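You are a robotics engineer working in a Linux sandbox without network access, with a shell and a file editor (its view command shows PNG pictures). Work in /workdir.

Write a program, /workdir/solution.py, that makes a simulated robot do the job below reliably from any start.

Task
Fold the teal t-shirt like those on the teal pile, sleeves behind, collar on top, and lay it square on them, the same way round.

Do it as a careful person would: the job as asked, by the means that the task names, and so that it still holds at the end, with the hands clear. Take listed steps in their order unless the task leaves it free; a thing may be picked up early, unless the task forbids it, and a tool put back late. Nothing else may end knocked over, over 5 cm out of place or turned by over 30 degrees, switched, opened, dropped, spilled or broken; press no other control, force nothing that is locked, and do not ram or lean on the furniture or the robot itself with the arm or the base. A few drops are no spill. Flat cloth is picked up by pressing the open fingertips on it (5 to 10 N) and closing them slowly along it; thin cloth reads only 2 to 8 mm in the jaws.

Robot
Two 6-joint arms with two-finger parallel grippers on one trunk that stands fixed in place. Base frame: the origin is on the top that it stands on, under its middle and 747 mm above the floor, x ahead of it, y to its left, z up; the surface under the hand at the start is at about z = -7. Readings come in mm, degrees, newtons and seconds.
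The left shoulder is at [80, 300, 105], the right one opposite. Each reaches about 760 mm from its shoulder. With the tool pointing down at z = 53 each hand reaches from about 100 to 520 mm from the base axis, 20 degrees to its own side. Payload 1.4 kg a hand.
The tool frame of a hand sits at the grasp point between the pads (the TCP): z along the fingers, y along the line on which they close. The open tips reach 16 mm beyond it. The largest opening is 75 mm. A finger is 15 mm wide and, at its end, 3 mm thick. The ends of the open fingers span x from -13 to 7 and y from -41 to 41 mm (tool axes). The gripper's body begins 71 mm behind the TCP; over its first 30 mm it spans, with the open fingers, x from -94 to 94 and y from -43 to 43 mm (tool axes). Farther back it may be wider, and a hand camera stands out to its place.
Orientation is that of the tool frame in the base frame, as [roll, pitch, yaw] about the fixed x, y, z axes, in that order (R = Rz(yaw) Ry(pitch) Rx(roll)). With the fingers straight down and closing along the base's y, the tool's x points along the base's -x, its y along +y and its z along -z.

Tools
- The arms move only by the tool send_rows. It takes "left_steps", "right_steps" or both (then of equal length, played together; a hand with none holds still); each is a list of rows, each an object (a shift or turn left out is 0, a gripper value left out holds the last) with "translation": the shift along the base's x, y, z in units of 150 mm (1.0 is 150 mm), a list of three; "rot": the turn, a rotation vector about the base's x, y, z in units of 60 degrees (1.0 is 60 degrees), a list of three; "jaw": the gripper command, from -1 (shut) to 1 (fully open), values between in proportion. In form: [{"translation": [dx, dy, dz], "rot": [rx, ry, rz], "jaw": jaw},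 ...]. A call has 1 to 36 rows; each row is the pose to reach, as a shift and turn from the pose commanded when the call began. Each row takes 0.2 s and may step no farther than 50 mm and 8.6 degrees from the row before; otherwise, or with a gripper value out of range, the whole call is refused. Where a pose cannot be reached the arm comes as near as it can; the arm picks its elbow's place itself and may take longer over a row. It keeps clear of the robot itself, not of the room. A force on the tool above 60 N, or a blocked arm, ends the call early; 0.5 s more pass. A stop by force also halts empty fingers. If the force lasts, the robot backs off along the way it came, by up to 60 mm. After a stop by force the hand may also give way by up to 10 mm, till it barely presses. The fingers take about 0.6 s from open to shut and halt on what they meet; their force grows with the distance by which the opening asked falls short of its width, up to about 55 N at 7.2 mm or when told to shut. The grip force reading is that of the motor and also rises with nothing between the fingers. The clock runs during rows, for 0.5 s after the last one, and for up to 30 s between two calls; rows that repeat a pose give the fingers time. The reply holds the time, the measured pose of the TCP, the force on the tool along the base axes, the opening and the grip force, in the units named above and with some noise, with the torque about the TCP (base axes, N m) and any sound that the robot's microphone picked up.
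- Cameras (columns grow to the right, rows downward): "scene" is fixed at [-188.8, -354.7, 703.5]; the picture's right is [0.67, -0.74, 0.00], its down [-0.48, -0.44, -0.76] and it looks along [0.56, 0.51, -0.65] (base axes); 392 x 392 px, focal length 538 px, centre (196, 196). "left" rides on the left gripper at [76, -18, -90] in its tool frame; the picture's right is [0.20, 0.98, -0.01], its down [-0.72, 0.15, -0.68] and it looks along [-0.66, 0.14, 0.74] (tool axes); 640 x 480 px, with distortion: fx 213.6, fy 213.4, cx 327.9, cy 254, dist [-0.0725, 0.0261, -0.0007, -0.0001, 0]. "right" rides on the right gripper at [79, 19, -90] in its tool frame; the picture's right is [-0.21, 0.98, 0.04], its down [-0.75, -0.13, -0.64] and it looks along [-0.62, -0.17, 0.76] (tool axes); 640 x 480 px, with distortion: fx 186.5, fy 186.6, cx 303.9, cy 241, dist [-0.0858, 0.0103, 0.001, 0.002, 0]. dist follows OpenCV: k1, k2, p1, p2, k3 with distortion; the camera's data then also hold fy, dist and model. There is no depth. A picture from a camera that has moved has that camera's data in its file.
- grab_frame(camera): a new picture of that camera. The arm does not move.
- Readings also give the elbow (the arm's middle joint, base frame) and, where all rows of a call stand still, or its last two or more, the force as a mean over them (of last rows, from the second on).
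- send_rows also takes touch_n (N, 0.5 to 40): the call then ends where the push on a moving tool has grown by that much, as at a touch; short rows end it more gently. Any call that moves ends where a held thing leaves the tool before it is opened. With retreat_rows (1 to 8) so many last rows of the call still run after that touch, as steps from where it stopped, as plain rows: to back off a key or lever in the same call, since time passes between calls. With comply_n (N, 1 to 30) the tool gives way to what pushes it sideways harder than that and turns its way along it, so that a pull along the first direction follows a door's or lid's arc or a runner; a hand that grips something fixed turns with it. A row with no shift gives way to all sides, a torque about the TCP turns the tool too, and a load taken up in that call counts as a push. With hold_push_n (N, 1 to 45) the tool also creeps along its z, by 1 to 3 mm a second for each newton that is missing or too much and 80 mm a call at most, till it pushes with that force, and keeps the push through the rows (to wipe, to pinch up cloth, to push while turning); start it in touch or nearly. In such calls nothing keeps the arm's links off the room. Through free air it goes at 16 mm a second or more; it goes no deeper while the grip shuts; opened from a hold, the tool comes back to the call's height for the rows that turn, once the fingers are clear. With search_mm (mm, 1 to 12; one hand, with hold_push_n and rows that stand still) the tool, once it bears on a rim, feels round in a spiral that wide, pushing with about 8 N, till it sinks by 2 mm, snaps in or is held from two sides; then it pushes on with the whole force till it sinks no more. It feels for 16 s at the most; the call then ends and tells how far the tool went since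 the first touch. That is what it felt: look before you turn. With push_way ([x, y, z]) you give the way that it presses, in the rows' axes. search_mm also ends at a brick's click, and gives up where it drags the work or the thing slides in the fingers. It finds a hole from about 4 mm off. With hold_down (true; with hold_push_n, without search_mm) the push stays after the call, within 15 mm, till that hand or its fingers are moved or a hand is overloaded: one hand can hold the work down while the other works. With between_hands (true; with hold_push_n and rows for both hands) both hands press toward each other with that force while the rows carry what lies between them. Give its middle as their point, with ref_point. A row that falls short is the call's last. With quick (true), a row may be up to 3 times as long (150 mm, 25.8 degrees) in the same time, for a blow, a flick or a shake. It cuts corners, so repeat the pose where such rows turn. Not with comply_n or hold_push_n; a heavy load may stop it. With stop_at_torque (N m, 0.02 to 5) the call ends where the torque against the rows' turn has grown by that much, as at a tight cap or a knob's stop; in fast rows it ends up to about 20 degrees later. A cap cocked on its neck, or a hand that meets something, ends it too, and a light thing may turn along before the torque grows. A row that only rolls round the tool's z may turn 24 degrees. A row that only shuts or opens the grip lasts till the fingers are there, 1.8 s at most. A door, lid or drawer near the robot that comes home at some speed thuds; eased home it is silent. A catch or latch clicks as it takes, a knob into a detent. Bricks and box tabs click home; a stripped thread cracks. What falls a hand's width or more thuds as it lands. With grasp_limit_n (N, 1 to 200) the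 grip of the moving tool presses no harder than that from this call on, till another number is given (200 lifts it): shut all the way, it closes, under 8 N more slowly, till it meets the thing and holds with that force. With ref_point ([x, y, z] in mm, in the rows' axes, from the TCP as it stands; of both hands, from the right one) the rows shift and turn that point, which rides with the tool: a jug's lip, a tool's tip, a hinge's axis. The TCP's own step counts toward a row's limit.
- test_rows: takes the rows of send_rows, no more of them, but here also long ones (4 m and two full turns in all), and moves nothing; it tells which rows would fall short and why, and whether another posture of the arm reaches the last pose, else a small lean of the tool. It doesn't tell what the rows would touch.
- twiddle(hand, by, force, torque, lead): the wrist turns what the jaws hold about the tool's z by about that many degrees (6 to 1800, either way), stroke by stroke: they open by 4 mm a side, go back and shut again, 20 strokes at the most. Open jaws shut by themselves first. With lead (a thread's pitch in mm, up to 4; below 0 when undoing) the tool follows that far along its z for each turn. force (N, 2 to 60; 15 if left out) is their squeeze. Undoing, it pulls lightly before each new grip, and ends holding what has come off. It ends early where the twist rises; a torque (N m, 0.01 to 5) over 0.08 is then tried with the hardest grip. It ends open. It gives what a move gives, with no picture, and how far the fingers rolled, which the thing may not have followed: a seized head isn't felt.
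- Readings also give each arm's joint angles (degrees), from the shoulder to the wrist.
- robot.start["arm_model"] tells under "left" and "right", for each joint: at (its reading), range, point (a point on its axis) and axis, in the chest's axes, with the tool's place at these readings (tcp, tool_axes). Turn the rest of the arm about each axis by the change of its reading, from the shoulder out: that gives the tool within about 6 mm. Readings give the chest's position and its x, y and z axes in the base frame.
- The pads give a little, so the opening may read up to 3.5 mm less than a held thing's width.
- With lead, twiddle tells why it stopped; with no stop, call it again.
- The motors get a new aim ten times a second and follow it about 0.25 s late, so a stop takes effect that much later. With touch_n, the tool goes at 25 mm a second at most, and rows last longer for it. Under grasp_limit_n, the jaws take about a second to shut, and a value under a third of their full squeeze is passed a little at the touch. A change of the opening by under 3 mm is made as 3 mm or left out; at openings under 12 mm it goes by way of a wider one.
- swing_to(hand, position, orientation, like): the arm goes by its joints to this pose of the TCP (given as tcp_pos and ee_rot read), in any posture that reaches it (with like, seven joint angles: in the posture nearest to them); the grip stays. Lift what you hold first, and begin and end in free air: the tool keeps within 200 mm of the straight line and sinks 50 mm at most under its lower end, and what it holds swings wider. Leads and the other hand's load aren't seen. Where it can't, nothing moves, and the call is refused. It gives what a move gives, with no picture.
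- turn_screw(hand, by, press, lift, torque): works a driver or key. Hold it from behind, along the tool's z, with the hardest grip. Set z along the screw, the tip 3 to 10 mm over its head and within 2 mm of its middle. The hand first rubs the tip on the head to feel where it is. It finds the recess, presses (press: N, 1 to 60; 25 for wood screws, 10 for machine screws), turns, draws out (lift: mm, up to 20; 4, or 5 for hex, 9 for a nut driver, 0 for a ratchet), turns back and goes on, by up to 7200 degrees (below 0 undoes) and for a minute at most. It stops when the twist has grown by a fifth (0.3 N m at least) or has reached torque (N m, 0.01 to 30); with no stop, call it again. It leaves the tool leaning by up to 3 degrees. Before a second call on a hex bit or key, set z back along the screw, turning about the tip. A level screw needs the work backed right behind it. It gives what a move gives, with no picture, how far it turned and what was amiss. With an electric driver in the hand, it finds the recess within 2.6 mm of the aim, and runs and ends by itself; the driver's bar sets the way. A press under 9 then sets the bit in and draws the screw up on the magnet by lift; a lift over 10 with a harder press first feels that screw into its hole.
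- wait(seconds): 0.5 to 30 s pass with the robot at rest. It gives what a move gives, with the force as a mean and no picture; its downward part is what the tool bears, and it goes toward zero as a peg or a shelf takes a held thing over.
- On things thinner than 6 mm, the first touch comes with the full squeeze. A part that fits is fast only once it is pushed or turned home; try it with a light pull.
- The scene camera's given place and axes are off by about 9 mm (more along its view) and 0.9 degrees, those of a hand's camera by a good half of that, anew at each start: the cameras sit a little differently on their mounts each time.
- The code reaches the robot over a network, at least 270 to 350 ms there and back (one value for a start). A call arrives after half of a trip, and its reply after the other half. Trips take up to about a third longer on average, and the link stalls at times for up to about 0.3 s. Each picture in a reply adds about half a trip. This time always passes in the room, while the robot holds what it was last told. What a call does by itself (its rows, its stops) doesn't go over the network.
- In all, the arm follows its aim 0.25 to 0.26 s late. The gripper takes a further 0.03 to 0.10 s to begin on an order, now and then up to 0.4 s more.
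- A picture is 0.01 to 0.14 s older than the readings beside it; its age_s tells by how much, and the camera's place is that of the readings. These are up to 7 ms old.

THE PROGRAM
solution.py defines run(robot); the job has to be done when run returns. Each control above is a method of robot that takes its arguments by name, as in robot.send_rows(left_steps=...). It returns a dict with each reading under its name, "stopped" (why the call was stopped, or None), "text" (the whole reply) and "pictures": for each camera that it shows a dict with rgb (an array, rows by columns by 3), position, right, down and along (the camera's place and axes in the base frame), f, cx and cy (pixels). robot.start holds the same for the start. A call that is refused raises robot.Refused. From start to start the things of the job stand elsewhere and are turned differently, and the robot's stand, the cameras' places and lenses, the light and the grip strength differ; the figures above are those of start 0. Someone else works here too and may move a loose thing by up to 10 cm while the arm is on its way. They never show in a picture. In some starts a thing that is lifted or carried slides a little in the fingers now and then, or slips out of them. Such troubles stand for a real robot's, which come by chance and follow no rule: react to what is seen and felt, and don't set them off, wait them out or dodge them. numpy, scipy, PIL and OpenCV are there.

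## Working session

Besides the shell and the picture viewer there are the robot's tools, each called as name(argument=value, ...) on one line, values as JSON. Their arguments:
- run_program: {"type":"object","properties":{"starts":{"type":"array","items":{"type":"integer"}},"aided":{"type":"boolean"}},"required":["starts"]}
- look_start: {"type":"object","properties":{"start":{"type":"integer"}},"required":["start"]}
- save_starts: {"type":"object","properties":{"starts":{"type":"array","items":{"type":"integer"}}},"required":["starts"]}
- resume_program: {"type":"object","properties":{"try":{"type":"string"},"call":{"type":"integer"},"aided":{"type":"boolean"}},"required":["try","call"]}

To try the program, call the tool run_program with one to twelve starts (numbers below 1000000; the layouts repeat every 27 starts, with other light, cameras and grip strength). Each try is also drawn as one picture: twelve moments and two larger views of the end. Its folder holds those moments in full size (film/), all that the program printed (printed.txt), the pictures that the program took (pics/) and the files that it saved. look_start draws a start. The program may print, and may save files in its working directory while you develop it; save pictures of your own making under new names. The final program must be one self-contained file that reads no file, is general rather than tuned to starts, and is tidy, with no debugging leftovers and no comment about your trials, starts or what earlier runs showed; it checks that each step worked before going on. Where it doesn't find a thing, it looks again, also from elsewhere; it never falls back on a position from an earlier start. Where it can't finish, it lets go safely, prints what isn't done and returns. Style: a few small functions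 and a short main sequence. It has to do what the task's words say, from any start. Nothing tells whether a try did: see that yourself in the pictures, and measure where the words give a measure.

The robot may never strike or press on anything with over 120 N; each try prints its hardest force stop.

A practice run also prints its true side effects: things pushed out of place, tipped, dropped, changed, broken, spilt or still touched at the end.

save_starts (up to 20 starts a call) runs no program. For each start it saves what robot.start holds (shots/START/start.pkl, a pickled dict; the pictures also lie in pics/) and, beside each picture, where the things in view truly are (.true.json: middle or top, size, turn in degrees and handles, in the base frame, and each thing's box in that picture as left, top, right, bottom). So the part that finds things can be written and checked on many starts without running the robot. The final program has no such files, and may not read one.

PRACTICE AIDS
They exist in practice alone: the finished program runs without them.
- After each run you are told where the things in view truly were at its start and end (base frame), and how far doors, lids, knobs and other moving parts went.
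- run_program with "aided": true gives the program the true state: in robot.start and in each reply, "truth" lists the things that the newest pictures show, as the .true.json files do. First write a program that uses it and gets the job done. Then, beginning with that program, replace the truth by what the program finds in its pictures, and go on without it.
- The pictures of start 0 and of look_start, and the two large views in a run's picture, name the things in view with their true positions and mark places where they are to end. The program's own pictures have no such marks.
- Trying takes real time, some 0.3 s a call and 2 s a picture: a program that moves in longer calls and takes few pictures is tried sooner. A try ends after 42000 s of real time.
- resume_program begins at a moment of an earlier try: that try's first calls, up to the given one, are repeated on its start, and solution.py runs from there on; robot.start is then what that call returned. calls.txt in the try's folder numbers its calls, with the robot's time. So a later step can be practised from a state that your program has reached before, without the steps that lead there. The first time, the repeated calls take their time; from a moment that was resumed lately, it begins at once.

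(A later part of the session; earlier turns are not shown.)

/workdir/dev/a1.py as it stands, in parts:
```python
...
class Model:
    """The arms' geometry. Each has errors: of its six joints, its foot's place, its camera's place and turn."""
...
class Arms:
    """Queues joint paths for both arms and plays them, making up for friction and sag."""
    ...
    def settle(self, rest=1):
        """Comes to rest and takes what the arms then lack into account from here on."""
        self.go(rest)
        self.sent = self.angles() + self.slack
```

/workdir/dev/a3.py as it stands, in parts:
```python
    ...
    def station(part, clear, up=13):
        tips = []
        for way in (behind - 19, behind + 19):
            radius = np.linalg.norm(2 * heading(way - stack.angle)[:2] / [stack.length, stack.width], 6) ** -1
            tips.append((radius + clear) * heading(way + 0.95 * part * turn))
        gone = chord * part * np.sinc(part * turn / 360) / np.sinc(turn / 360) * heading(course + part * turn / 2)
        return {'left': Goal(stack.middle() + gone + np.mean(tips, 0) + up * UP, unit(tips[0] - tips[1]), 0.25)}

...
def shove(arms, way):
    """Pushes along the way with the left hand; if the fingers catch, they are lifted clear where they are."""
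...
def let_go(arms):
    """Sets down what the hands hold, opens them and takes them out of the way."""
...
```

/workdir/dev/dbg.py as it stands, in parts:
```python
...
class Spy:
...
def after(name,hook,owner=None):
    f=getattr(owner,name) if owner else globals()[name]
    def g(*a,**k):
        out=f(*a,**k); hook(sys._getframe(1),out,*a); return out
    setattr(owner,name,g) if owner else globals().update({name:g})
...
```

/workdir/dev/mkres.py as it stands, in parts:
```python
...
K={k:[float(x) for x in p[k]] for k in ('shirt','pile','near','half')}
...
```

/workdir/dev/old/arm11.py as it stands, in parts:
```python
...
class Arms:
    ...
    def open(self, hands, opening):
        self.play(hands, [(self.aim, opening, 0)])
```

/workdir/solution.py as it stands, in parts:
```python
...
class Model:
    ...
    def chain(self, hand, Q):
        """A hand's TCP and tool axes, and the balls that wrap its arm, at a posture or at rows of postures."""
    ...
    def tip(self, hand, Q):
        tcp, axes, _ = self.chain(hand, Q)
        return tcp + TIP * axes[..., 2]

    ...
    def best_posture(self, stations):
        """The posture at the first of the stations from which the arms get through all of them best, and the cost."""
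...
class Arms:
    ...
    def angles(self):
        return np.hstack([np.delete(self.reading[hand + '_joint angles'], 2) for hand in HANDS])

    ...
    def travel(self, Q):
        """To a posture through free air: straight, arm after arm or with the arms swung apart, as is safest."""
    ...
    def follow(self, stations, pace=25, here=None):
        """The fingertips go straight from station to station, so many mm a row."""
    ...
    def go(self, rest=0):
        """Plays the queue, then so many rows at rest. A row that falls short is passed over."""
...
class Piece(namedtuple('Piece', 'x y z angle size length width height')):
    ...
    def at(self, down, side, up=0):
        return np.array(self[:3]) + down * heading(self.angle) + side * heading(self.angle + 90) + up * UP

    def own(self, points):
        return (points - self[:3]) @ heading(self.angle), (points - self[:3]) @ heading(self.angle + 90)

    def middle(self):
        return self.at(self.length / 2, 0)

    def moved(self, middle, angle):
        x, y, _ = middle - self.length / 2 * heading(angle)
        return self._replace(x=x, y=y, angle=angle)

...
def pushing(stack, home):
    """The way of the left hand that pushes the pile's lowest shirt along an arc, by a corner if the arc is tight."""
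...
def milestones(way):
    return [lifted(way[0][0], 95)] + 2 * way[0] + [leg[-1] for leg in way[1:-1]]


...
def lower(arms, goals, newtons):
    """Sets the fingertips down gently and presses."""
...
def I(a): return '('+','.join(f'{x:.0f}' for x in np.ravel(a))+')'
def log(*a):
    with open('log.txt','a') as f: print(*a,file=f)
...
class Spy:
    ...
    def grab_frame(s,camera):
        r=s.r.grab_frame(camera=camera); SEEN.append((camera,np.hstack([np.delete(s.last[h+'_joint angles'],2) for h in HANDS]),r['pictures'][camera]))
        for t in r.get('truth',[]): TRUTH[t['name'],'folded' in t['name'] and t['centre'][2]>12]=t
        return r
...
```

```bash
cd /workdir; cat dev/a3.py
```

```text
# ---------------------------------------------------------------- the ways of the hands
# A way is a list of legs, a leg a list of stations, and a station holds a goal for each hand that takes part.

PINCH = 48                                                  # cloth gathered by the fingers for the side fold


def by_waist(shirt, down, up, taut=8):
    """Goals for hands that hold the shirt's two sides, so far down from its neck and up from the table."""
    return {hand: Goal(shirt.at(down, side * (140 * shirt.size + taut), up), heading(shirt.angle), 0.2 * side)
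            for hand, side in SIDE.items()}


def by_ridge(piece, side, out, up, lean=0, stagger=0, trail=0):
    """Goals for hands that hold both ends of a side fold, so far out from the piece's middle line and up."""
    collar_end, fold_end = (39, 1.02 * up, lean + stagger, -0.3), (piece.length - 22, up, lean - stagger, 0.22)
    return {hand: Goal(piece.at(down, side * out, height), heading(piece.angle - side * 90, slope), side * tilt, trail)
            for hand, (down, height, slope, tilt) in zip(HANDS, (fold_end, collar_end)[::side])}


def tilted(*legs):
    """The way with each hand tilted away from its arm's foot all along, if it has to reach far at the start."""
    tilts = {}
    for hand, (place, line, tilt, *_) in legs[0][0].items():
        out = place - foot(hand)
        tilts[hand] = np.interp(np.hypot(*out[:2]), (470, 640), (tilt, 0.72 * np.sign(np.cross(line, UP) @ out)))
    return [[{hand: goals[hand]._replace(tilt=tilts[hand]) for hand in HANDS} for goals in leg] for leg in legs]


def halving(shirt, half):
    """The way of the half fold: pinch the waist, lift, drape with the hem half underneath, leave."""
    fold = half.length - 3
    lift = [by_waist(shirt, fold - 5, 35, 4), by_waist(shirt, fold - 60, 250), by_waist(half, fold - 262, 250)]
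    drape = [(-258, 228), (-166, 160), (-90, 100), (-48, 50), (-22, 16), (-17, 9, 4)]
    leave = [(10, 22, 4), (14, 110, 4)]
    return tilted([by_waist(shirt, fold, 0, 0)], lift,
                  *[[by_waist(half, fold + down, *rest) for down, *rest in leg] for leg in (drape, leave)])


def laying(half, pile, side):
    """The way of the side folds: pinch one, lift, trail the other flap over the pile, come back across it, leave."""
    top = Piece(*pile.at(0, 6 + 3 * side, pile.height), *pile[3:])._replace(length=half.length)
    skewed = top.moved(top.middle(), top.angle - 1 - 2 * side)          # the stiff, folded end is drawn farther
    ridge, stagger = pile.width / 2, 10 * (side > 0)
    hang, end = ridge - PINCH / 2 - 3 + BODY * half.size, ridge - 15
    lift = [by_ridge(half, side, ridge - 3, 35), by_ridge(half, side, 20, 170, 15, stagger),
            by_ridge(top, side, ridge + 15, 310, 45, stagger)]
    across = [[by_ridge(skewed, side, *at)] for at in [(20, hang + 12, 50, 0, 38), (-ridge - 60, hang - 90, 50)]]
    back = [[(-37, 100, 45), (end - 42, 52, 35)], [(end - 12, 28, 35), (end, 15, 35)],
            [(end + 32, 32, 35), (end + 45, 95, 35)]]
    return tilted([by_ridge(half, side, ridge, 0)], lift, *across,
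                  *[[by_ridge(top, side, *at) for at in leg] for leg in back])


def drawing(pile, near, across):
    """The way of the left hand that slides the pile by its top; the cloth lags behind the fingers."""
    shift, turn = near.middle() - pile.middle(), 1.1 * (near.angle - pile.angle)
    start, shift = pile.middle() + pile.height * UP, shift + 18 * heading(bearing(shift))
    legs = [[{'left': Goal(start + part * shift, heading(pile.angle + part * turn + across))}]
            for part in np.linspace(0, 1, 5)]
    return legs + [[lifted(legs[-1][0], 80)]]


def pushing(stack, home):
    """The way of the left hand that pushes the pile's lowest shirt along an arc, by a corner if the arc is tight."""
    distance, turn = stack.offset(home)[0], wrapped(home.angle - stack.angle)
    chord = np.clip(abs(turn) / 0.8, distance + 3, distance + 20)
    turn = np.clip(turn, -0.8 * chord, 0.8 * chord)
    course = bearing(home.middle() - stack.middle()) - 0.57 * turn
    behind = course + 180 + 30 * turn / chord
    if abs(turn) > 0.4 * chord:
        behind += 45 - (behind - stack.angle) % 90

    def station(part, clear, up=13):
        tips = []
        for way in (behind - 19, behind + 19):
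            radius = np.linalg.norm(2 * heading(way - stack.angle)[:2] / [stack.length, stack.width], 6) ** -1
            tips.append((radius + clear) * heading(way + 0.95 * part * turn))
        gone = chord * part * np.sinc(part * turn / 360) / np.sinc(turn / 360) * heading(course + part * turn / 2)
        return {'left': Goal(stack.middle() + gone + np.mean(tips, 0) + up * UP, unit(tips[0] - tips[1]), 0.25)}

    arc = [station(part, -12) for part in np.linspace(0, 1, 7)]
    return [[station(0, 35)], arc[:1], arc[1:4], arc[4:], [station(1, 30), station(1, 40, 120)]]


def milestones(way):
    return [lifted(way[0][0], 95)] + 2 * way[0] + [leg[-1] for leg in way[1:-1]]


def effort(model, way):
    return model.best_posture(milestones(way))[1]


# ---------------------------------------------------------------- choosing where to work

def on_table(piece, shirt, pile):
    """Whether a piece stays on the part of the table that the shirt and the pile were seen to lie on."""
    beside = [shirt.at(*spot) for spot in product((50, 400), (-400, 400))]
    table = cv2.convexHull(np.vstack([shirt.outline(), pile.outline(), beside])[:, :2].astype(np.float32))
    return min(cv2.pointPolygonTest(table, point[:2].tolist(), True) for point in piece.outline()) > -25


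def half_places(shirt, pile, near, side):
    """For each of several turns, the free place for the half-folded shirt that is most easily reached."""
    def strain(half):
        stations = [by_waist(half, half.length - back, 0) for back in (0, 262)] + 2 * [by_ridge(half, side, 90, 0)]
        return sum((np.linalg.norm(goals[hand].place - foot(hand)) - 400) ** 4 for goals in stations for hand in HANDS)

    def free(half):
        swept = half.at(*np.mgrid[-57:101:76, -240:241:40].reshape(2, -1, 1))
        gaps = (min(other.beyond(half.outline()).min(), half.beyond(other.outline()).min()) for other in (pile, near))
        return (apart(swept, STAND[:, :3]) - STAND[:, 3]).min() > 20 and min(gaps) > 0 and on_table(half, shirt, pile)

    shape = shirt._replace(length=pile.length + 3, height=10)
    for turn in range(0, 57, 14):
        places = [shape.moved([x, y, 0], side * turn) for x, y in product(range(300, 500, 15), range(-300, 0, 15))]
        yield from islice(filter(free, sorted(places, key=strain)), 1)


def plan(model, shirt, pile):
    """Where to lay the half-folded shirt, where both hands can reach the pile, and which side they take."""
    side, angle = (1, max(pile.angle, 80)) if pile.angle > -30 else (-1, min(pile.angle, -50))
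    options = []
    for near in [pile.moved([x, y, 0], angle) for y, x in product((180, 140), (420, 395, 370))] + [pile]:
        if on_table(near, shirt, pile) and min(options, default=[np.inf])[0] > 150:
            options += [(effort(model.minding(pile), halving(shirt, half)) + (half.angle - shirt.angle) ** 2 / 50
                         + effort(model.minding(near), laying(half, near, side)), half, near, side)
                        for half in half_places(shirt, pile, near, side)]
    if not options:
        raise Trouble('there is no room to fold the t-shirt')
    return min(options)[1:]


# ---------------------------------------------------------------- handling cloth

def approach(arms, piece, pattern, way_for, opening):
    """Hovers at the start of the way for a piece, which is found anew if it has moved. Gives the way and the piece."""
    shift = np.inf
    for _ in range(4):
        way, arms.jaws = way_for(piece), dict.fromkeys(HANDS, opening)
        arms.travel(arms.model.best_posture(milestones(way))[0])
        arms.settle()
        if shift < 12 or likeness(arms.model, glance(arms), piece, pattern).max() > 0.6:
            return way, piece
        found = find_again(arms, pattern, piece)
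        piece, shift = found._replace(height=piece.height), found.offset(piece)[0]
    raise Trouble('the t-shirts keep being moved')


def lower(arms, goals, newtons):
    """Sets the fingertips down gently and presses."""
    for height, pace in ((35, 20), (16, 8)):
        arms.follow([lifted(goals, height)], pace)
        arms.settle()
    arms.follow([lifted(goals, 3)], 6)
    for part in (0.25, 0.5, 0.75, 1):
        arms.press(goals, part * newtons)


def pinch(arms, goals, newtons, least):
    """Closes the fingertips slowly along the cloth; a hand that got too little spreads it and tries again."""
    hands, opening = HANDS, arms.jaws['left']
    lower(arms, goals, newtons)
    for more in (0, 2, 4):
        for jog, gap in enumerate(np.r_[np.linspace(opening, 13, opening // 8), 0]):
            arms.push.update(dict.fromkeys(hands, newtons + more + 0.5 * (1 - jog % 2)))
            arms.grip(hands, gap)
        arms.go(2)
        hands = [hand for hand, gap in zip(HANDS, least) if arms.gap(hand) < gap - more / 4]
        if not hands:
            return arms.ease()
    raise Trouble('the fingers did not get hold of the cloth')


def carry(arms, way, pace):
    """Takes the pinched cloth along the way, feeling that it is still held, and lets it go at the end."""
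    for count, leg in enumerate(way[1:-1]):
        if min(map(arms.gap, HANDS)) < 0.9:
            raise Trouble('the t-shirt slipped out of the fingers')
        arms.follow(leg, pace if count else 22, way[count][-1])
        arms.settle(1 if count else 3)
    arms.grip(HANDS, 27)
    arms.follow(way[-1])
    arms.go()


def pat(arms, stack, side):
    """Presses the side folds flat with the left hand."""
    spots = [{'left': Goal(stack.at(down, side * out, stack.height), heading(stack.angle))}
             for out, down in product((44, -44), (168, 66))]
    arms.jaws['left'] = 52
    arms.travel(arms.model.best_posture([lifted(spots[0], 75)] + spots)[0])
    for goals in spots:
        arms.follow([lifted(goals, 55)])
        arms.follow([lifted(goals, -12)], 14)
        arms.press(goals, 9)
        arms.go(1)
        arms.ease()
        arms.follow([lifted(goals, 55)])


def shove(arms, way):
    """Pushes along the way with the left hand; if the fingers catch, they are lifted clear where they are."""
    arms.travel(arms.model.best_posture(milestones(way))[0])
    lower(arms, way[0][0], 0)
    arms.follow(sum(way[1:-1], []), 12)
    arms.follow(way[-1])
    try:
        arms.go()
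    except Trouble:
        arms.follow([lifted({'left': arms.model.goal('left', arms.aim)}, 110)])


def let_go(arms):
    """Sets down what the hands hold, opens them and takes them out of the way."""
    arms.ease()
    with suppress(Trouble, arms.robot.Refused):
        if min(arms.jaws.values()) == 0:
            goals = {hand: arms.model.goal(hand, arms.aim) for hand in HANDS}
            goals = lifted(goals, min(80 - goals['left'].place[2], 0))
            arms.follow([goals], 12)
            arms.grip(HANDS, 40)
            arms.follow([lifted(goals, 90)])
        arms.travel(np.tile(HOME, 2))
        arms.go()


# ---------------------------------------------------------------- the job

def fold_in_half(arms, shirt, half, pattern):
    """Folds the hem half under the chest. Gives the shirt as it then lies."""
    way, _ = approach(arms, shirt, pattern, lambda piece: halving(piece, half), 40)
    pinch(arms, way[0][0], 5, (2.3, 2.3))
    carry(arms, way, 20)
    return find_again(arms, pattern, half)


def draw_pile(arms, pile, near, pattern):
    """Slides the pile to where both hands reach it. Gives it as it then lies and as it lay."""
    def best_way(piece):
        return min((drawing(piece, near, across) for across in (0, 90)), key=lambda way: effort(arms.model, way))

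    places = []
    while not pile.within(near, 35, 18):
        if len(places) == 3:
            raise Trouble('the pile could not be brought within reach')
        way, pile = approach(arms, pile, pattern, best_way, 75)
        places.append(pile)
        lower(arms, way[0][0], 7 + 3 * len(places))
        arms.go(2)
        arms.follow(sum(way[1:-1], []), 14)
        arms.go(1)
        arms.ease()
        arms.follow(way[-1])
        pile = find_again(arms, pattern, near, pile)._replace(height=near.height)
    return pile, (places + [pile])[0]


def fold_onto_pile(arms, half, pile, side, pattern):
    """Lays the half-folded shirt on the pile with both sides and sleeves underneath. Gives it as it then lies."""
    arms.model = arms.model.minding(pile)
    way, half = approach(arms, half, pattern, lambda piece: laying(piece, pile, side), PINCH)
    pinch(arms, way[0][0], 10, (3, 4.55)[::side])           # at the collar end both layers have to be in the jaws
    carry(arms, way, 15)
    stack = pile._replace(height=pile.height + 16, length=half.length)
    pat(arms, stack, side)
    return find_again(arms, pattern, stack)


def push_back(arms, stack, pile, home, pattern):
    """Pushes the pile, with the new shirt as it lies on it, back to its place."""
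    arms.model = Model(arms.model.errors.values())
    home = stack.moved(home.at(*pile.own(stack.middle())), stack.angle + home.angle - pile.angle)
    for _ in range(4):
        if not stack.within(home, 25, 16):
            shove(arms, pushing(stack, home))
            stack = find_again(arms, pattern, home, stack)
    if not stack.within(home, 45, 28):
        raise Trouble('the pile would not go back to its place')


def run(robot):
    arms, undone = Arms(robot), 'folding the t-shirt and laying it on the pile'
    try:
        shirt, pile, pattern = survey(arms)
        half, near, side = plan(arms.model, shirt, pile)
        arms.model = arms.model.minding(pile)
        half = fold_in_half(arms, shirt, half, pattern)
        undone = 'folding the sides, laying the t-shirt on the pile and leaving the pile in its place'
        pile, home = draw_pile(arms, pile, near, pattern)
        stack = fold_onto_pile(arms, half, pile, side, pattern)
        undone = 'putting the pile back in its place'
        push_back(arms, stack, pile, home, pattern)
        undone = 'laying the t-shirt square on the pile'
        if not stack.within(pile, 25, 12):
            raise Trouble('it lies {:.0f} mm and {:.0f} degrees off'.format(*stack.offset(pile)))
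    except (Trouble, robot.Refused) as trouble:
        print(f'Not done: {undone}; {trouble}.')
    finally:
        let_go(arms)
```

```bash
cd /workdir; cat dev/a2.py
```

```text
# ---------------------------------------------------------------- seeing

HEM, BODY = 435, 167                                        # a t-shirt's length from the neck, and half its width
CUT = np.array([(0, 0), (-3, 35), (-14, 54), (-2, 69), (32, 158), (88, 253), (102, 262), (189, 204), (173, BODY),
                (HEM, BODY)])                               # half a t-shirt: mm down from the neck, mm to the side
CUT = np.vstack([CUT, CUT[:0:-1] * [1, -1]])
STENCIL = cv2.fillPoly(np.zeros((1600, 1800), np.uint8), [(2 * CUT + [450, 800]).astype(np.int32)], 1)
BEYOND = (ndimage.distance_transform_edt(1 - STENCIL) - ndimage.distance_transform_edt(STENCIL)) / 2
ARM_DOUBT = [0.5, 0.6, 0.8, 3, 2, 3, 12, 8, 5, 4, 4, 4, 0.6, 0.6, 0.6]    # likely size of each of an arm's errors
SHIRT_DOUBT = [50, 50, 10, 10, 0.01]                        # and of those of a shirt's rough place, turn and scale
CELL = 8
FLOOR = np.stack(np.meshgrid(np.arange(-100, 1000, CELL), np.arange(-900, 900, CELL), [0], indexing='ij'), -1)[:, :, 0]
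OVERVIEWS = [[HOME, [10, -20, 85, 80, 88, -10], [-40, -20, 85, 80, 90, 0]],
             [[40, -20, 85, 80, 90, 0], [0, 15, 60, 75, 90, 0], [-80, -20, 85, 80, 90, 0]]]
CLOSE_LOOKS = [([(-80, 0), (0, 0), (80, 0)], 50), ([(40, 25), (0, -25), (-40, 25)], 180)]     # slants, turns tried
View = namedtuple('View', 'hand Q picture mount axes colours pallor rays')


class Piece(namedtuple('Piece', 'x y z angle size length width height')):
    """A shirt on the table: its neck, its way to the hem, its scale, and the box that it is folded into."""

    def at(self, down, side, up=0):
        return np.array(self[:3]) + down * heading(self.angle) + side * heading(self.angle + 90) + up * UP

    def own(self, points):
        return (points - self[:3]) @ heading(self.angle), (points - self[:3]) @ heading(self.angle + 90)

    def middle(self):
        return self.at(self.length / 2, 0)

    def moved(self, middle, angle):
        x, y, _ = middle - self.length / 2 * heading(angle)
        return self._replace(x=x, y=y, angle=angle)

    def offset(self, other):
        """How far its middle lies from the other's, and by how much it is turned against it."""
        return np.linalg.norm(self.middle() - other.middle()), abs(wrapped(self.angle - other.angle))

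    def within(self, other, mm, degrees):
        return np.less_equal(self.offset(other), (mm, degrees)).all()

    def outline(self):
        down, side = np.clip(self.size * CUT, [-50, -self.width / 2], [self.length, self.width / 2]).T
        return self.at(down[:, None], side[:, None])

    def beyond(self, points):
        """How far points lie outside the outline."""
        down, side = self.own(points)
        cut = ndimage.map_coordinates(BEYOND, [2 * side / self.size + 800, 2 * down / self.size + 450],
                                      order=1, mode='nearest')
        hem = 2 * self.length + 0.4 * self.height - HEM * self.size
        flap = np.maximum(hem - down, abs(side) - BODY * self.size)
        return np.max([np.minimum(cut, flap), down - self.length, abs(side) - self.width / 2], 0)

    def missed(self, eyes, rays):
        """How far lines of sight pass outside the piece."""
        return np.min([self.beyond(landing(eyes, rays, self.z + part * self.height)) for part in (0.1, 0.5, 0.9)], 0)


def landing(eyes, rays, z):
    return eyes + rays * ((z - eyes[:, 2]) / np.minimum(rays[:, 2], -1e-3))[:, None]


def outlines(mask):
    found, _ = cv2.findContours(mask.astype(np.uint8), cv2.RETR_EXTERNAL, cv2.CHAIN_APPROX_NONE)
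    return [outline[:, 0] for outline in found if len(outline) > 60]


def colours_of(rgb):
    """1 where a picture shows teal cloth, 0.01 where it shows something else that is light, 0 where it is dark."""
    r, g, b = cv2.split(cv2.GaussianBlur(rgb.astype(np.float32), (0, 0), 0.8))
    teal = (np.minimum(g, 1.2 * b) - r > 0.16 * (g + r + 12)) & (b < 1.6 * g)
    return cv2.fillPoly(0.01 * (r > 95).astype(np.float32), outlines(teal), 1)


def sample(image, pixels):
    return ndimage.map_coordinates(image, [pixels[..., 1], pixels[..., 0]], np.float32, order=1)


def rim_pixels(rgb, colours):
    """Where teal borders on something light, to a fraction of a pixel."""
    teal = colours > 0.5
    pixels = np.vstack([outline[::6] for outline in outlines(teal)] + [np.zeros((1, 2))])
    slopes = np.gradient(cv2.GaussianBlur(teal.astype(np.float32), (0, 0), 2))
    out = -unit(np.stack([sample(slope, pixels) for slope in slopes[::-1]], 1) + 1e-9)
    red = sample(rgb[..., 0], pixels[:, None] + out[:, None] * np.linspace(-4, 4, 17)[:, None])
    inner, outer = red[:, :2].mean(1, keepdims=True), red[:, -2:].mean(1, keepdims=True)
    shift = np.clip((outer - red) / np.maximum(outer - inner, 1), 0, 1).sum(1, keepdims=True) / 2 - 4.25
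    light = outer[:, 0] > 0.85 * sample(rgb[..., 1], pixels - 4 * out)
    return (pixels + shift * out)[light & (pixels > 4).all(1) & (pixels < np.array(teal.shape[::-1]) - 5).all(1)]


def lens(picture):
    f = picture['f']
    matrix = [[f, 0, picture['cx'] - 0.5], [0, picture.get('fy', f), picture['cy'] - 0.5], [0, 0, 1]]
    return np.array(matrix, float), np.array(picture.get('dist', np.zeros(5)), float)


def view_of(hand, Q, picture):
    """A picture with its camera's place and axes and its rays along the teal rims, all in the tool's frame."""
    tcp, tool, _ = Model().chain(hand, Q)
    left, _, right = np.linalg.svd(np.array([picture['right'], picture['down'], picture['along']]).T)
    axes, colours = tool.T @ left @ right, colours_of(picture['rgb'])
    pixels = np.vstack([[0, 0], rim_pixels(picture['rgb'], colours)])
    flat = cv2.undistortPointsIter(pixels[:, None], *lens(picture), None, None, (3, 60, 1e-6))[1:, 0]
    rays = np.c_[flat, np.ones(len(flat))] @ axes.T
    pallor = (colours != 0) * (picture['rgb'][..., 0] + 1.0) / (picture['rgb'][..., 1] + 1.0)
    return View(hand, Q, picture, tool.T @ (picture['position'] - tcp), axes, colours, pallor, rays)


def cameras(model, views):
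    """For each view, the camera's true place and the turn from the tool's frame, as given, to the base's."""
    places, turns = np.zeros((len(views), 3)), np.zeros((len(views), 3, 3))
    for hand, error in model.errors.items():
        mine = [view.hand == hand for view in views]
        tcp, tool, _ = model.chain(hand, np.array([view.Q for view in views]))
        places[mine] = (tcp + np.einsum('nij,nj->ni', tool, [view.mount + error[9:12] for view in views]))[mine]
        turns[mine] = tool[mine] @ turned(error[12:])
    return places, turns


def sight_lines(model, views):
    places, turns = cameras(model, views)
    return (np.repeat(places, [len(view.rays) for view in views], 0),
            np.vstack([view.rays @ turn.T for view, turn in zip(views, turns)]))


def seen_at(model, views, images, points, steep=0.03):
    """What the views' images show at these points, the steepest view counting most; 0 is no vote."""
    values, weights = [], []
    for view, image, place, turn in zip(views, images, *cameras(model, views)):
        rays = unit(points - place).reshape(-1, 3)
        ahead = rays @ turn @ view.axes
        values.append(sample(image, cv2.projectPoints(ahead, np.zeros(3), np.zeros(3), *lens(view.picture))[0][:, 0]))
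        weights.append((ahead[:, 2] > 0.45) * (values[-1] != 0) * abs(rays[:, 2]) ** 3)
    mean = np.sum(np.multiply(values, weights), 0) / (np.sum(weights, 0) + steep)
    return mean.reshape(points.shape[:2]).astype(np.float32)


def chest(model, views, piece, margin=0):
    """A top view of the print on a piece's chest, 4 mm a cell; what isn't seen counts as plain cloth."""
    cells = np.mgrid[30 - margin:191 + margin:4, -72 - margin:73 + margin:4][..., None]
    seen = seen_at(model, views, [view.pallor for view in views], piece.at(*cells, 0.85 * piece.height), 1e-6)
    seen[seen == 0] = np.median(np.append(seen[seen > 0], 0))
    return cv2.GaussianBlur(seen, (0, 0), 1.5)


def likeness(model, views, piece, pattern, margin=0):
    """How well the chest shows the pattern, up to 1, for each shift within the margin."""
    return cv2.matchTemplate(chest(model, views, piece, margin), pattern, cv2.TM_CCOEFF_NORMED)


def match(model, views, piece, pattern, turns):
    """The piece where its chest shows the pattern best, within a hand's length and these turns, and how well."""
    options = []
    for turn in turns:
        guess = piece.moved(piece.middle(), wrapped(piece.angle + turn))
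        _, best, _, (side, down) = cv2.minMaxLoc(likeness(model, views, guess, pattern, 120))
        options.append((best, guess.moved(guess.at(guess.length / 2 + 4 * down - 120, 4 * side - 120), guess.angle)))

    def nudged(by):
        return Piece(*(max(options)[1] + by @ np.eye(8)[[0, 1, 3, 7]]))

    def unlike(by):
        return (by[3] / 150) ** 2 - likeness(model, views, nudged(by), pattern).max()

    result = minimize(unlike, np.zeros(4), method='Nelder-Mead',
                      options={'initial_simplex': 4 * np.eye(5, 4), 'xatol': 0.1})
    return nudged(result.x), -result.fun


def search(model, views, piece, free=True):
    """The piece where it covers most teal, with most print on its chest, and a score of about 1 if it is all seen."""
    marks = [view.colours * (0.01 + (view.pallor > 0.75)) for view in views]
    tops = [free * seen_at(model, views, images, FLOOR + (piece.z + 0.7 * piece.height) * UP)
            for images in ([view.colours for view in views], marks)]
    cells, options = FLOOR[:91, :91] - FLOOR[45, 45], []
    for angle in range(-180, 180, 5):
        guess = piece.moved(np.zeros(3), angle)
        shapes = guess.beyond(cells) < 0, np.linalg.norm(cells - guess.at(135, 0), axis=-1) < 70
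        cover = sum(cv2.filter2D(top, -1, shape / shape.sum(), borderType=cv2.BORDER_CONSTANT)
                    for top, shape in zip(tops, shapes))
        options.append((cover.max(), piece.moved(FLOOR.reshape(-1, 3)[cover.argmax()], angle)))
    return max(options)[::-1]


def rims_of(model, views, piece, other, within):
    """The views with only those rays that can belong to the piece rather than to the other."""
    kept = []
    for view in views:
        eyes, rays = sight_lines(model, [view])
        off = piece.missed(eyes, rays)
        mine = (abs(off) < within) & (off < other.missed(eyes, rays)) & (unit(rays)[:, 2] < -0.5)
        kept.append(view._replace(rays=view.rays[mine]))
    return kept


def blur(eyes, rays):
    """About how many millimetres of the table half a pixel covers."""
    return np.maximum(eyes[:, 2] / np.minimum(unit(rays)[:, 2], -1e-3) ** 2 / 500, 0.6)


def fit(model, views, shirt):
    """Fits the open shirt and the arms' errors to the rims. Gives model and shirt."""
    weights = 1 / blur(*sight_lines(model, views))

    def unpack(x):
        return Model(x[5:].reshape(2, -1) * ARM_DOUBT), Piece(*(shirt[:5] + x[:5] * SHIRT_DOUBT), *shirt[5:])

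    def residuals(x, noise):
        guess, shape = unpack(x)
        off = shape.missed(*sight_lines(guess, views)) * weights - 1
        return np.r_[0.25 * noise * np.sign(off) * np.sqrt(np.log1p((off / noise) ** 2)), x]

    x = np.zeros(len(SHIRT_DOUBT) + 2 * len(ARM_DOUBT))
    for noise in (20, 6, 2):
        x = least_squares(residuals, x, args=(noise,), max_nfev=15).x
    return unpack(x)


def glance(arms):
    return [view_of(hand, arms.angles(), arms.robot.grab_frame(camera=hand)['pictures'][hand]) for hand in HANDS]


def look(arms, postures):
    """Both hands' views from each of the postures."""
    views = []
    arms.jaws = dict.fromkeys(HANDS, 75)
    for Q in postures:
        arms.travel(Q)
        arms.settle(2)
        views += glance(arms)
    return views


def viewpoints(model, targets, slants):
    """Postures in which the hands point at their targets from well above, with these rolls and leans."""
    for roll, lean in slants:
        goals = {hand: Goal(target, heading(bearing(target - foot(hand)) + SIDE[hand] * (90 + roll), lean), ahead=240)
                 for hand, target in targets.items()}
        yield model.posture(goals, first_guess(goals, [roll, roll]), 60)[0]


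def spot_things(model, views, z):
    """Roughly where the open shirt and the pile lie, or None if one of them isn't seen."""
    shirt, seen = search(model, views, Piece(0, 0, z, 0, 1, HEM, 600, 2))
    pile, also_seen = search(model, views, Piece(0, 0, z, 0, 1, 212, 184, 36), shirt.beyond(FLOOR) > 10)
    return (shirt, pile) if seen > 0.7 and also_seen > 0.38 else None


def survey(arms):
    """Finds the open shirt and the pile, and from the shirt's outline the errors of the arms' readings."""
    views = []
    for postures in OVERVIEWS:
        views += look(arms, np.tile(postures, 2))
        if things := spot_things(Model(), views, 0):
            break
    else:
        raise Trouble('the open t-shirt and the pile were not found')
    shirt, pile = things
    ends = sorted([pile.middle(), shirt.middle()], key=lambda place: -place[1])
    views += look(arms, viewpoints(Model(), dict(zip(HANDS, ends)), [(90, 0), (0, 25), (0, -25), (-90, 0)]))
    sides = {hand: shirt.at(shirt.length / 2, SIDE[hand] * 150) for hand in HANDS}
    views += look(arms, viewpoints(Model(), sides, [(-90, 0), (0, 30), (90, 0)]))
    for within in (70, 20):
        rims = rims_of(arms.model, views, shirt, pile, within)
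        arms.model, shirt = fit(arms.model, rims, shirt._replace(z=0, size=1, length=500))
    shirt = shirt._replace(length=HEM * shirt.size)
    pile = (spot_things(arms.model, views, shirt.z) or things)[1]._replace(z=shirt.z, size=shirt.size)
    pattern = chest(arms.model, views, shirt)
    pile, sure = match(arms.model, views, pile, pattern, range(0, 360, 10))
    return shirt, pile if sure > 0.8 else find_again(arms, pattern, pile), pattern


def find_again(arms, pattern, *guesses):
    """Looks for a piece where it is thought to lie, from more sides if need be; gives it as it does lie."""
    views = []
    for (slants, turn), piece in product(CLOSE_LOOKS, guesses):
        hands = [hand for hand in HANDS if SIDE[hand] * piece.middle()[1] > -230]
        targets = {hand: piece.middle() + [0, 85 * SIDE[hand] * (len(hands) - 1), 0] for hand in hands}
        views += look(arms, viewpoints(arms.model, targets, slants))
        found, sure = match(arms.model, views, piece, pattern, range(-turn, turn + 1, 10))
        if sure > 0.72:
            return found
    raise Trouble('a t-shirt that should lie smooth, with its print on top, was not found')
```

```bash
cd /workdir; ls; ls -d */*044* 2>/dev/null | head -20; d=$(ls -d */044*3011* | head -1); echo $d; grep -n -i "stop" $d/printed.txt | head; grep -n -i "stop" $d/calls.txt | cut -c1-600 | head
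```

```text
dev
pics
runs
shots
solution.py
start0
runs/036_start2044
runs/044_start2971
runs/044_start2972
runs/044_start2975
runs/044_start2976
runs/044_start2979
runs/044_start2984
runs/044_start2985
runs/044_start2986
runs/044_start2989
runs/044_start2992
runs/044_start2995
runs/044_start3011
runs/044_start3011
```

```bash
cd /workdir; d=runs/044_start3011; ls $d; tail -30 $d/calls.txt | cut -c1-250; cat dev/dbg.py | head -80
```

```text
calls.txt
film
film.png
log.pkl
log.txt
pics
printed.txt
solution.py
118 282.7 s send_rows
119 283.0 s grab_frame
120 283.5 s grab_frame
121 287.3 s send_rows
122 287.6 s grab_frame
123 288.1 s grab_frame
124 294.5 s send_rows
125 297.6 s send_rows
126 297.9 s grab_frame
127 298.4 s grab_frame
128 302.5 s send_rows
129 302.8 s grab_frame
130 303.3 s grab_frame
131 307.1 s send_rows
132 307.5 s grab_frame
133 307.9 s grab_frame
134 315.4 s send_rows
135 317.0 s send_rows
136 325.4 s send_rows
137 328.6 s send_rows
138 331.9 s send_rows
139 332.2 s grab_frame
140 332.8 s grab_frame
141 336.6 s send_rows
142 337.0 s grab_frame
143 337.5 s grab_frame
144 341.3 s send_rows
145 341.6 s grab_frame
146 342.2 s grab_frame
147 345.7 s send_rows


import time, pickle, sys
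np.set_printoptions(precision=1,suppress=True,linewidth=200)
T0=time.time(); LOG=[]; SEEN=[]; TRUTH={}; ERR=[None]; SURE=[0]; STAGE=[0]
def I(a): return '('+','.join(f'{x:.0f}' for x in np.ravel(a))+')'
def log(*a):
    with open('log.txt','a') as f: print(*a,file=f)
def keep(tag,**k):
    LOG.append(dict(tag=tag,views=SEEN[:],truth=list(TRUTH.values()),errors=ERR[0],**k)); SEEN.clear(); TRUTH.clear(); pickle.dump(LOG,open('log.pkl','wb'))
def note(s,tag,pics=0):
    r=s.reading; m=s.model
    log(tag,round(time.time()-T0),r['clock'],*[f"| {h[0]} {I(m.tip(h,s.aim))} err {I(m.tip(h,s.angles())-m.tip(h,s.aim))} Fz {r[h+'_contact_force'][2]} gap {r[h+'_finger_gap']}" for h in HANDS],
        '| slant',*[f"{57*(y:=m.chain(h,s.angles())[1][:,1])[2]*np.sign(y[0]):.1f}" for h in HANDS],'roll',I(s.angles()[5::6]))
    if pics:
        for c in ('left','right','scene')[:pics]: s.robot.grab_frame(camera=c)
        keep(tag)
def tell(tag,**k):
    log(tag,round(time.time()-T0),*[f'{n} {I(v)}' for n,v in k.items()]); keep(tag,**{n:tuple(np.ravel(v)) for n,v in k.items()})
class Spy:
    def __init__(s,r): s.r=r; s.start=s.last=r.start; s.Refused=r.Refused
    def grab_frame(s,camera):
        r=s.r.grab_frame(camera=camera); SEEN.append((camera,np.hstack([np.delete(s.last[h+'_joint angles'],2) for h in HANDS]),r['pictures'][camera]))
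        for t in r.get('truth',[]): TRUTH[t['name'],'folded' in t['name'] and t['centre'][2]>12]=t
        return r
    def send_rows(s,**k):
        s.last=r=s.r.send_rows(**k)
        if r['stopped'] or 'reach' in r['text'] or 'sound' in r['text']: log('!!STOP',r['clock'],r['stopped'],*[l for l in r['text'].split('\n') if 'reach' in l or 'sound' in l])
        return r
def after(name,hook,owner=None):
    f=getattr(owner,name) if owner else globals()[name]
    def g(*a,**k):
        out=f(*a,**k); hook(sys._getframe(1),out,*a); return out
    setattr(owner,name,g) if owner else globals().update({name:g})
after('survey',lambda fr,out,arms:ERR.__setitem__(0,np.array(list(arms.model.errors.values()))))
after('match',lambda fr,out,*a:SURE.__setitem__(0,100*out[1]))
after('plan',lambda fr,o,m,shirt,pile:tell('plan',shirt=shirt,pile=pile,near=o[1],half=o[0],side=o[2],sure=SURE[0]))
after('likeness',lambda fr,o,*a:fr.f_code.co_name=='approach' and tell('hover',like=100*o.max()))
def _found(fr,o,*a):
    tag,key={'fold_in_half':('half','half'),'draw_pile':('near','near'),'fold_onto_pile':('end','stack'),'push_back':('back','stack')}.get(fr.f_code.co_name,('again','piece')); tell(tag,**{key:o},sure=SURE[0])
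after('find_again',_found)
after('draw_pile',lambda fr,o,*a:any(e['tag']=='near' for e in LOG) or tell('near',near=o[0],sure=0))
after('go',lambda fr,o,s,*a:fr.f_code.co_name=='pinch' and note(s,'shut',2*(fr.f_locals['newtons']>6)),Arms)
def _settled(fr,o,s,*a):
    if fr.f_code.co_name=='carry':
        k=fr.f_locals['count']; note(s,*([('up',3),('down',0)] if len(fr.f_locals['way'])==4 else [('hang',3),('over',0),('over',0),('low',0),('laid',3)])[k])
after('settle',_settled,Arms)
after('carry',lambda fr,o,s,way,p:len(way)>4 and note(s,'loose',3))
```

```bash
cd /workdir; d=runs/044_start3011; tail -12 $d/log.txt | cut -c1-400; sed -n 100,120p $d/calls.txt; cat $d/printed.txt | head
```

```text
shut 1046 182.1 | l (391,-10,-2) err (3,-2,4) Fz 15.2 gap 6.7 | r (280,-117,-2) err (1,1,1) Fz 15.9 gap 4.2 | slant 0.1 0.2 roll (78,-5)
shut 1197 186.2 | l (391,-10,-2) err (3,-2,4) Fz 13.9 gap 6.7 | r (280,-117,-2) err (3,4,1) Fz 15.2 gap 5.0 | slant 0.1 -0.0 roll (78,-5)
hang 1616 198.0 | l (283,307,341) err (0,-1,-8) Fz 3.5 gap 5.9 | r (235,160,347) err (-2,7,-4) Fz -1.3 gap 4.5 | slant 53.5 42.6 roll (29,-30)
over 1806 203.4 | l (361,283,256) err (-2,-0,-3) Fz 1.7 gap 4.8 | r (310,138,272) err (0,-3,6) Fz 3.0 gap 4.5 | slant 56.6 51.6 roll (79,-29)
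over 1992 207.4 | l (530,219,174) err (1,2,2) Fz -0.4 gap 4.8 | r (476,75,177) err (1,2,14) Fz 1.8 gap 4.5 | slant 55.9 43.0 roll (83,-36)
low 2225 212.3 | l (351,285,83) err (2,-2,2) Fz 0.5 gap 4.5 | r (303,138,84) err (1,-1,-16) Fz 0.4 gap 4.2 | slant 33.0 32.8 roll (51,-13)
laid 2373 214.4 | l (311,298,46) err (2,0,3) Fz 0.7 gap 4.5 | r (264,151,46) err (1,-1,6) Fz 2.8 gap 4.2 | slant 32.7 33.5 roll (42,-7)
loose 2538 218.2 | l (268,312,126) err (-0,1,-4) Fz -3.0 gap 27.4 | r (221,165,127) err (2,4,2) Fz -4.2 gap 27.4 | slant 34.7 19.4 roll (29,-2)
end 3004 stack (330,89,-5,73,1,215,184,52) sure (97)
!!STOP 272.7 stopped in row 11 (left hand): the force on the tool passed its limit at 60 N (the readings are from after the stop); the commanded pose is now the measured one
back 3129 stack (329,89,-5,73,1,215,184,57) sure (97)
back 3389 stack (280,418,-5,23,1,215,184,46) sure (97)
100 236.4 s send_rows
101 240.5 s send_rows
102 247.0 s send_rows
103 250.2 s send_rows
104 250.6 s grab_frame
105 251.1 s grab_frame
106 255.1 s send_rows
107 255.5 s grab_frame
108 256.0 s grab_frame
109 259.9 s send_rows
110 260.2 s grab_frame
111 260.7 s grab_frame
112 267.8 s send_rows
113 269.5 s send_rows
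114 272.7 s send_rows
115 277.8 s send_rows
116 278.2 s grab_frame
117 278.7 s grab_frame
118 282.7 s send_rows
119 283.0 s grab_frame
120 283.5 s grab_frame
```

```bash
cd /workdir/dev; cat mkres.py; ls b*.py; tail -25 b4.py 2>/dev/null; cat mk.sh; cat r.sh
```

```text
"""mkres.py RUN START body.py: solution.py for resume_program, with the logged model and pieces"""
exec(open('/workdir/dev/nl.py').read())
(i,L),=runs(sys.argv[1],[int(sys.argv[2])]); p=entry(L,'plan')
K={k:[float(x) for x in p[k]] for k in ('shirt','pile','near','half')}
for tag,k in (('half','half'),('near','near'),('end','stack')):
    if entry(L,tag): K[k+'2']=[float(x) for x in entry(L,tag)[k]]
s=''.join(open(f'/workdir/dev/{f}.py').read() for f in ('a1','a2','a3','dbg'))
s+=f"\nK={{k:Piece(*v) for k,v in {K}.items()}}; ERR[0]=np.array({p['errors'].tolist()})\n"+open(sys.argv[3]).read()
s+="""
def run(robot):
    import traceback
    try: arms=Arms(Spy(robot)); arms.model=Model(ERR[0]); body(arms)
    except Exception: log(traceback.format_exc()); print('crash')
"""
open('/workdir/solution.py','w').write(s)
b1.py
b2.py
b3.py
b4.py
A=np.array([[12.219, 5.988, 128.839, 48.977, 104.139, -71.528, -25.3, 9.15, 98.0, 79.0, 31.95, 56.85], [9.917, 4.377, 130.611, 47.686, 104.517, -76.299, -25.3, 9.15, 98.0, 79.0, 31.95, 56.85], [7.47, 2.808, 132.29, 46.376, 104.809, -81.245, -25.3, 9.15, 98.0, 79.0, 31.95, 56.85], [4.874, 1.297, 133.864, 45.05, 105.004, -86.36, -25.3, 9.15, 98.0, 79.0, 31.95, 56.85], [2.128, -0.134, 135.318, 43.712, 105.091, -91.632, -25.3, 9.15, 98.0, 79.0, 31.95, 56.85], [-0.765, -1.462, 136.64, 42.368, 104.99, -97.043, -25.3, 9.15, 98.0, 79.0, 31.95, 56.85], [4.339, -4.248, 139.278, 43.867, 105.037, -94.632, -25.3, 9.15, 98.0, 79.0, 31.95, 56.85], [9.301, -6.738, 141.5, 45.605, 105.079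, -91.747, -25.3, 9.15, 98.0, 79.0, 31.95, 56.85], [9.8, -9.607, 137.283, 51.766, 105.091, -91.143, -25.3, 9.15, 98.0, 79.0, 31.95, 56.85], [10.301, -11.839, 132.694, 57.663, 105.091, -90.837, -25.3, 9.15, 98.0, 79.0, 31.95, 56.85], [10.805, -13.48, 128.763, 63.313, 105.091, -90.527, -25.3, 9.15, 98.0, 79.0, 31.95, 56.85], [11.314, -14.58, 124.507, 68.746, 105.091, -90.213, -25.3, 9.15, 98.0, 79.0, 31.95, 56.85], [11.825, -15.187, 119.936, 74.0, 105.087, -89.895, -25.3, 9.15, 98.0, 79.0, 31.95, 56.85]])

def body(arms):
    def show(tag):
        r=arms.reading; log(tag,'Q',arms.angles()[:6],'dQ',arms.angles()[:6]-arms.sent[:6],'tip',I(arms.model.tip('left',arms.angles())),'z',I(100*arms.model.chain('left',arms.angles())[1][:,2]),'y',I(100*arms.model.chain('left',arms.angles())[1][:,1]),'F',r['left_contact_force'],r['left_ft_torque'])
    A[:,6:]=arms.angles()[6:]; arms.sent=A[0]; show('start'); arms.robot.grab_frame(camera='left'); arms.robot.grab_frame(camera='right')
    for part in (A[1:5],A[5:7],A[7:]):
        arms.queue=[np.r_[a,75,75] for a in part]
        try: arms.go()
        except Trouble: log(arms.reading['text']); show('stop'); arms.robot.grab_frame(camera='left'); break
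        show('ok'); arms.robot.grab_frame(camera='left')
#!/bin/bash
cd /workdir/dev; cat a1.py a2.py a3.py dbg.py key.py var.py guard.py > ../solution.py
#!/bin/bash
# r.sh RUN START "V dict"
cd /workdir/dev; (echo "V=$3"; cat b3.py) > /tmp/b.py; python3 mkres.py $1 $2 /tmp/b.py
```

```bash
cd /workdir/dev; cat > b5.py <<'E'
def body(arms):
    def show(tag):
        r=arms.reading; log(tag,'Q',arms.angles()[:6],'dQ',arms.angles()[:6]-arms.sent[:6],'tip',I(arms.model.tip('left',arms.angles())),'aim',I(arms.model.tip('left',arms.aim)),'z',I(100*arms.model.chain('left',arms.angles())[1][:,2]),'y',I(100*arms.model.chain('left',arms.angles())[1][:,1]),'F',r['left_contact_force'],r['left_ft_torque'])
    stack,pile,home=K['stack2'],K['near2'],K['pile']
    home = stack.moved(home.at(*pile.own(stack.middle())), stack.angle + home.angle - pile.angle)
    way=pushing(stack,home)
    arms.travel(arms.model.best_posture(milestones(way))[0])
    lower(arms, way[0][0], 0); arms.go(); show('down')
    arms.robot.grab_frame(camera='left'); arms.robot.grab_frame(camera='scene')
    arms.follow(sum(way[1:-1], []), 12)
    Q=arms.queue
    for k in range(0,10,2):
        arms.queue=Q[k:k+2]
        try: arms.go()
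        except Trouble: log(arms.reading['text']); show('stop'); arms.robot.grab_frame(camera='left'); arms.robot.grab_frame(camera='scene'); break
        show('ok'); arms.robot.grab_frame(camera='left')
E
python3 mkres.py 044 3011 b5.py
```

```text
(no output)
```

resume_program(try="044_start3011", call=111, aided=true)

```text
start 3011: the program ran to its end; ended at 281 s after 15 calls; force stops 0; side effects: od pile was pushed out of place; od pile was pushed out of place; od pile is still touched; od pile is still touched; od tee is still touched; picture: runs/045_start3011/film.png
truly, at the start (base frame, mm): teal t-shirt middle [357.0, 45.0, -5.0], its own corners (two of the hem, then the upper outer ends) [[615.0, -77.0, -6.0], [555.0, 251.0, -5.0], [199.0, 272.0, -5.0], [291.0, -224.0, -5.0]], the middle of its top edge [158.0, 8.0, -6.0], 100% lying open; folded teal t-shirt middle [386.0, 462.0, 23.0]; folded teal t-shirt middle [394.0, 459.0, 3.0]
truly, at the end (base frame, mm): teal t-shirt middle [356.0, 244.0, 32.0], its own corners (two of the hem, then the upper outer ends) [[323.0, 160.0, 30.0], [289.0, 177.0, 26.0], [377.0, 192.0, 35.0], [314.0, 235.0, 22.0]], the middle of its top edge [294.0, 154.0, 34.0], 28% lying open; folded teal t-shirt middle [349.0, 242.0, 15.0]; folded teal t-shirt middle [356.0, 247.0, 0.0]
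```

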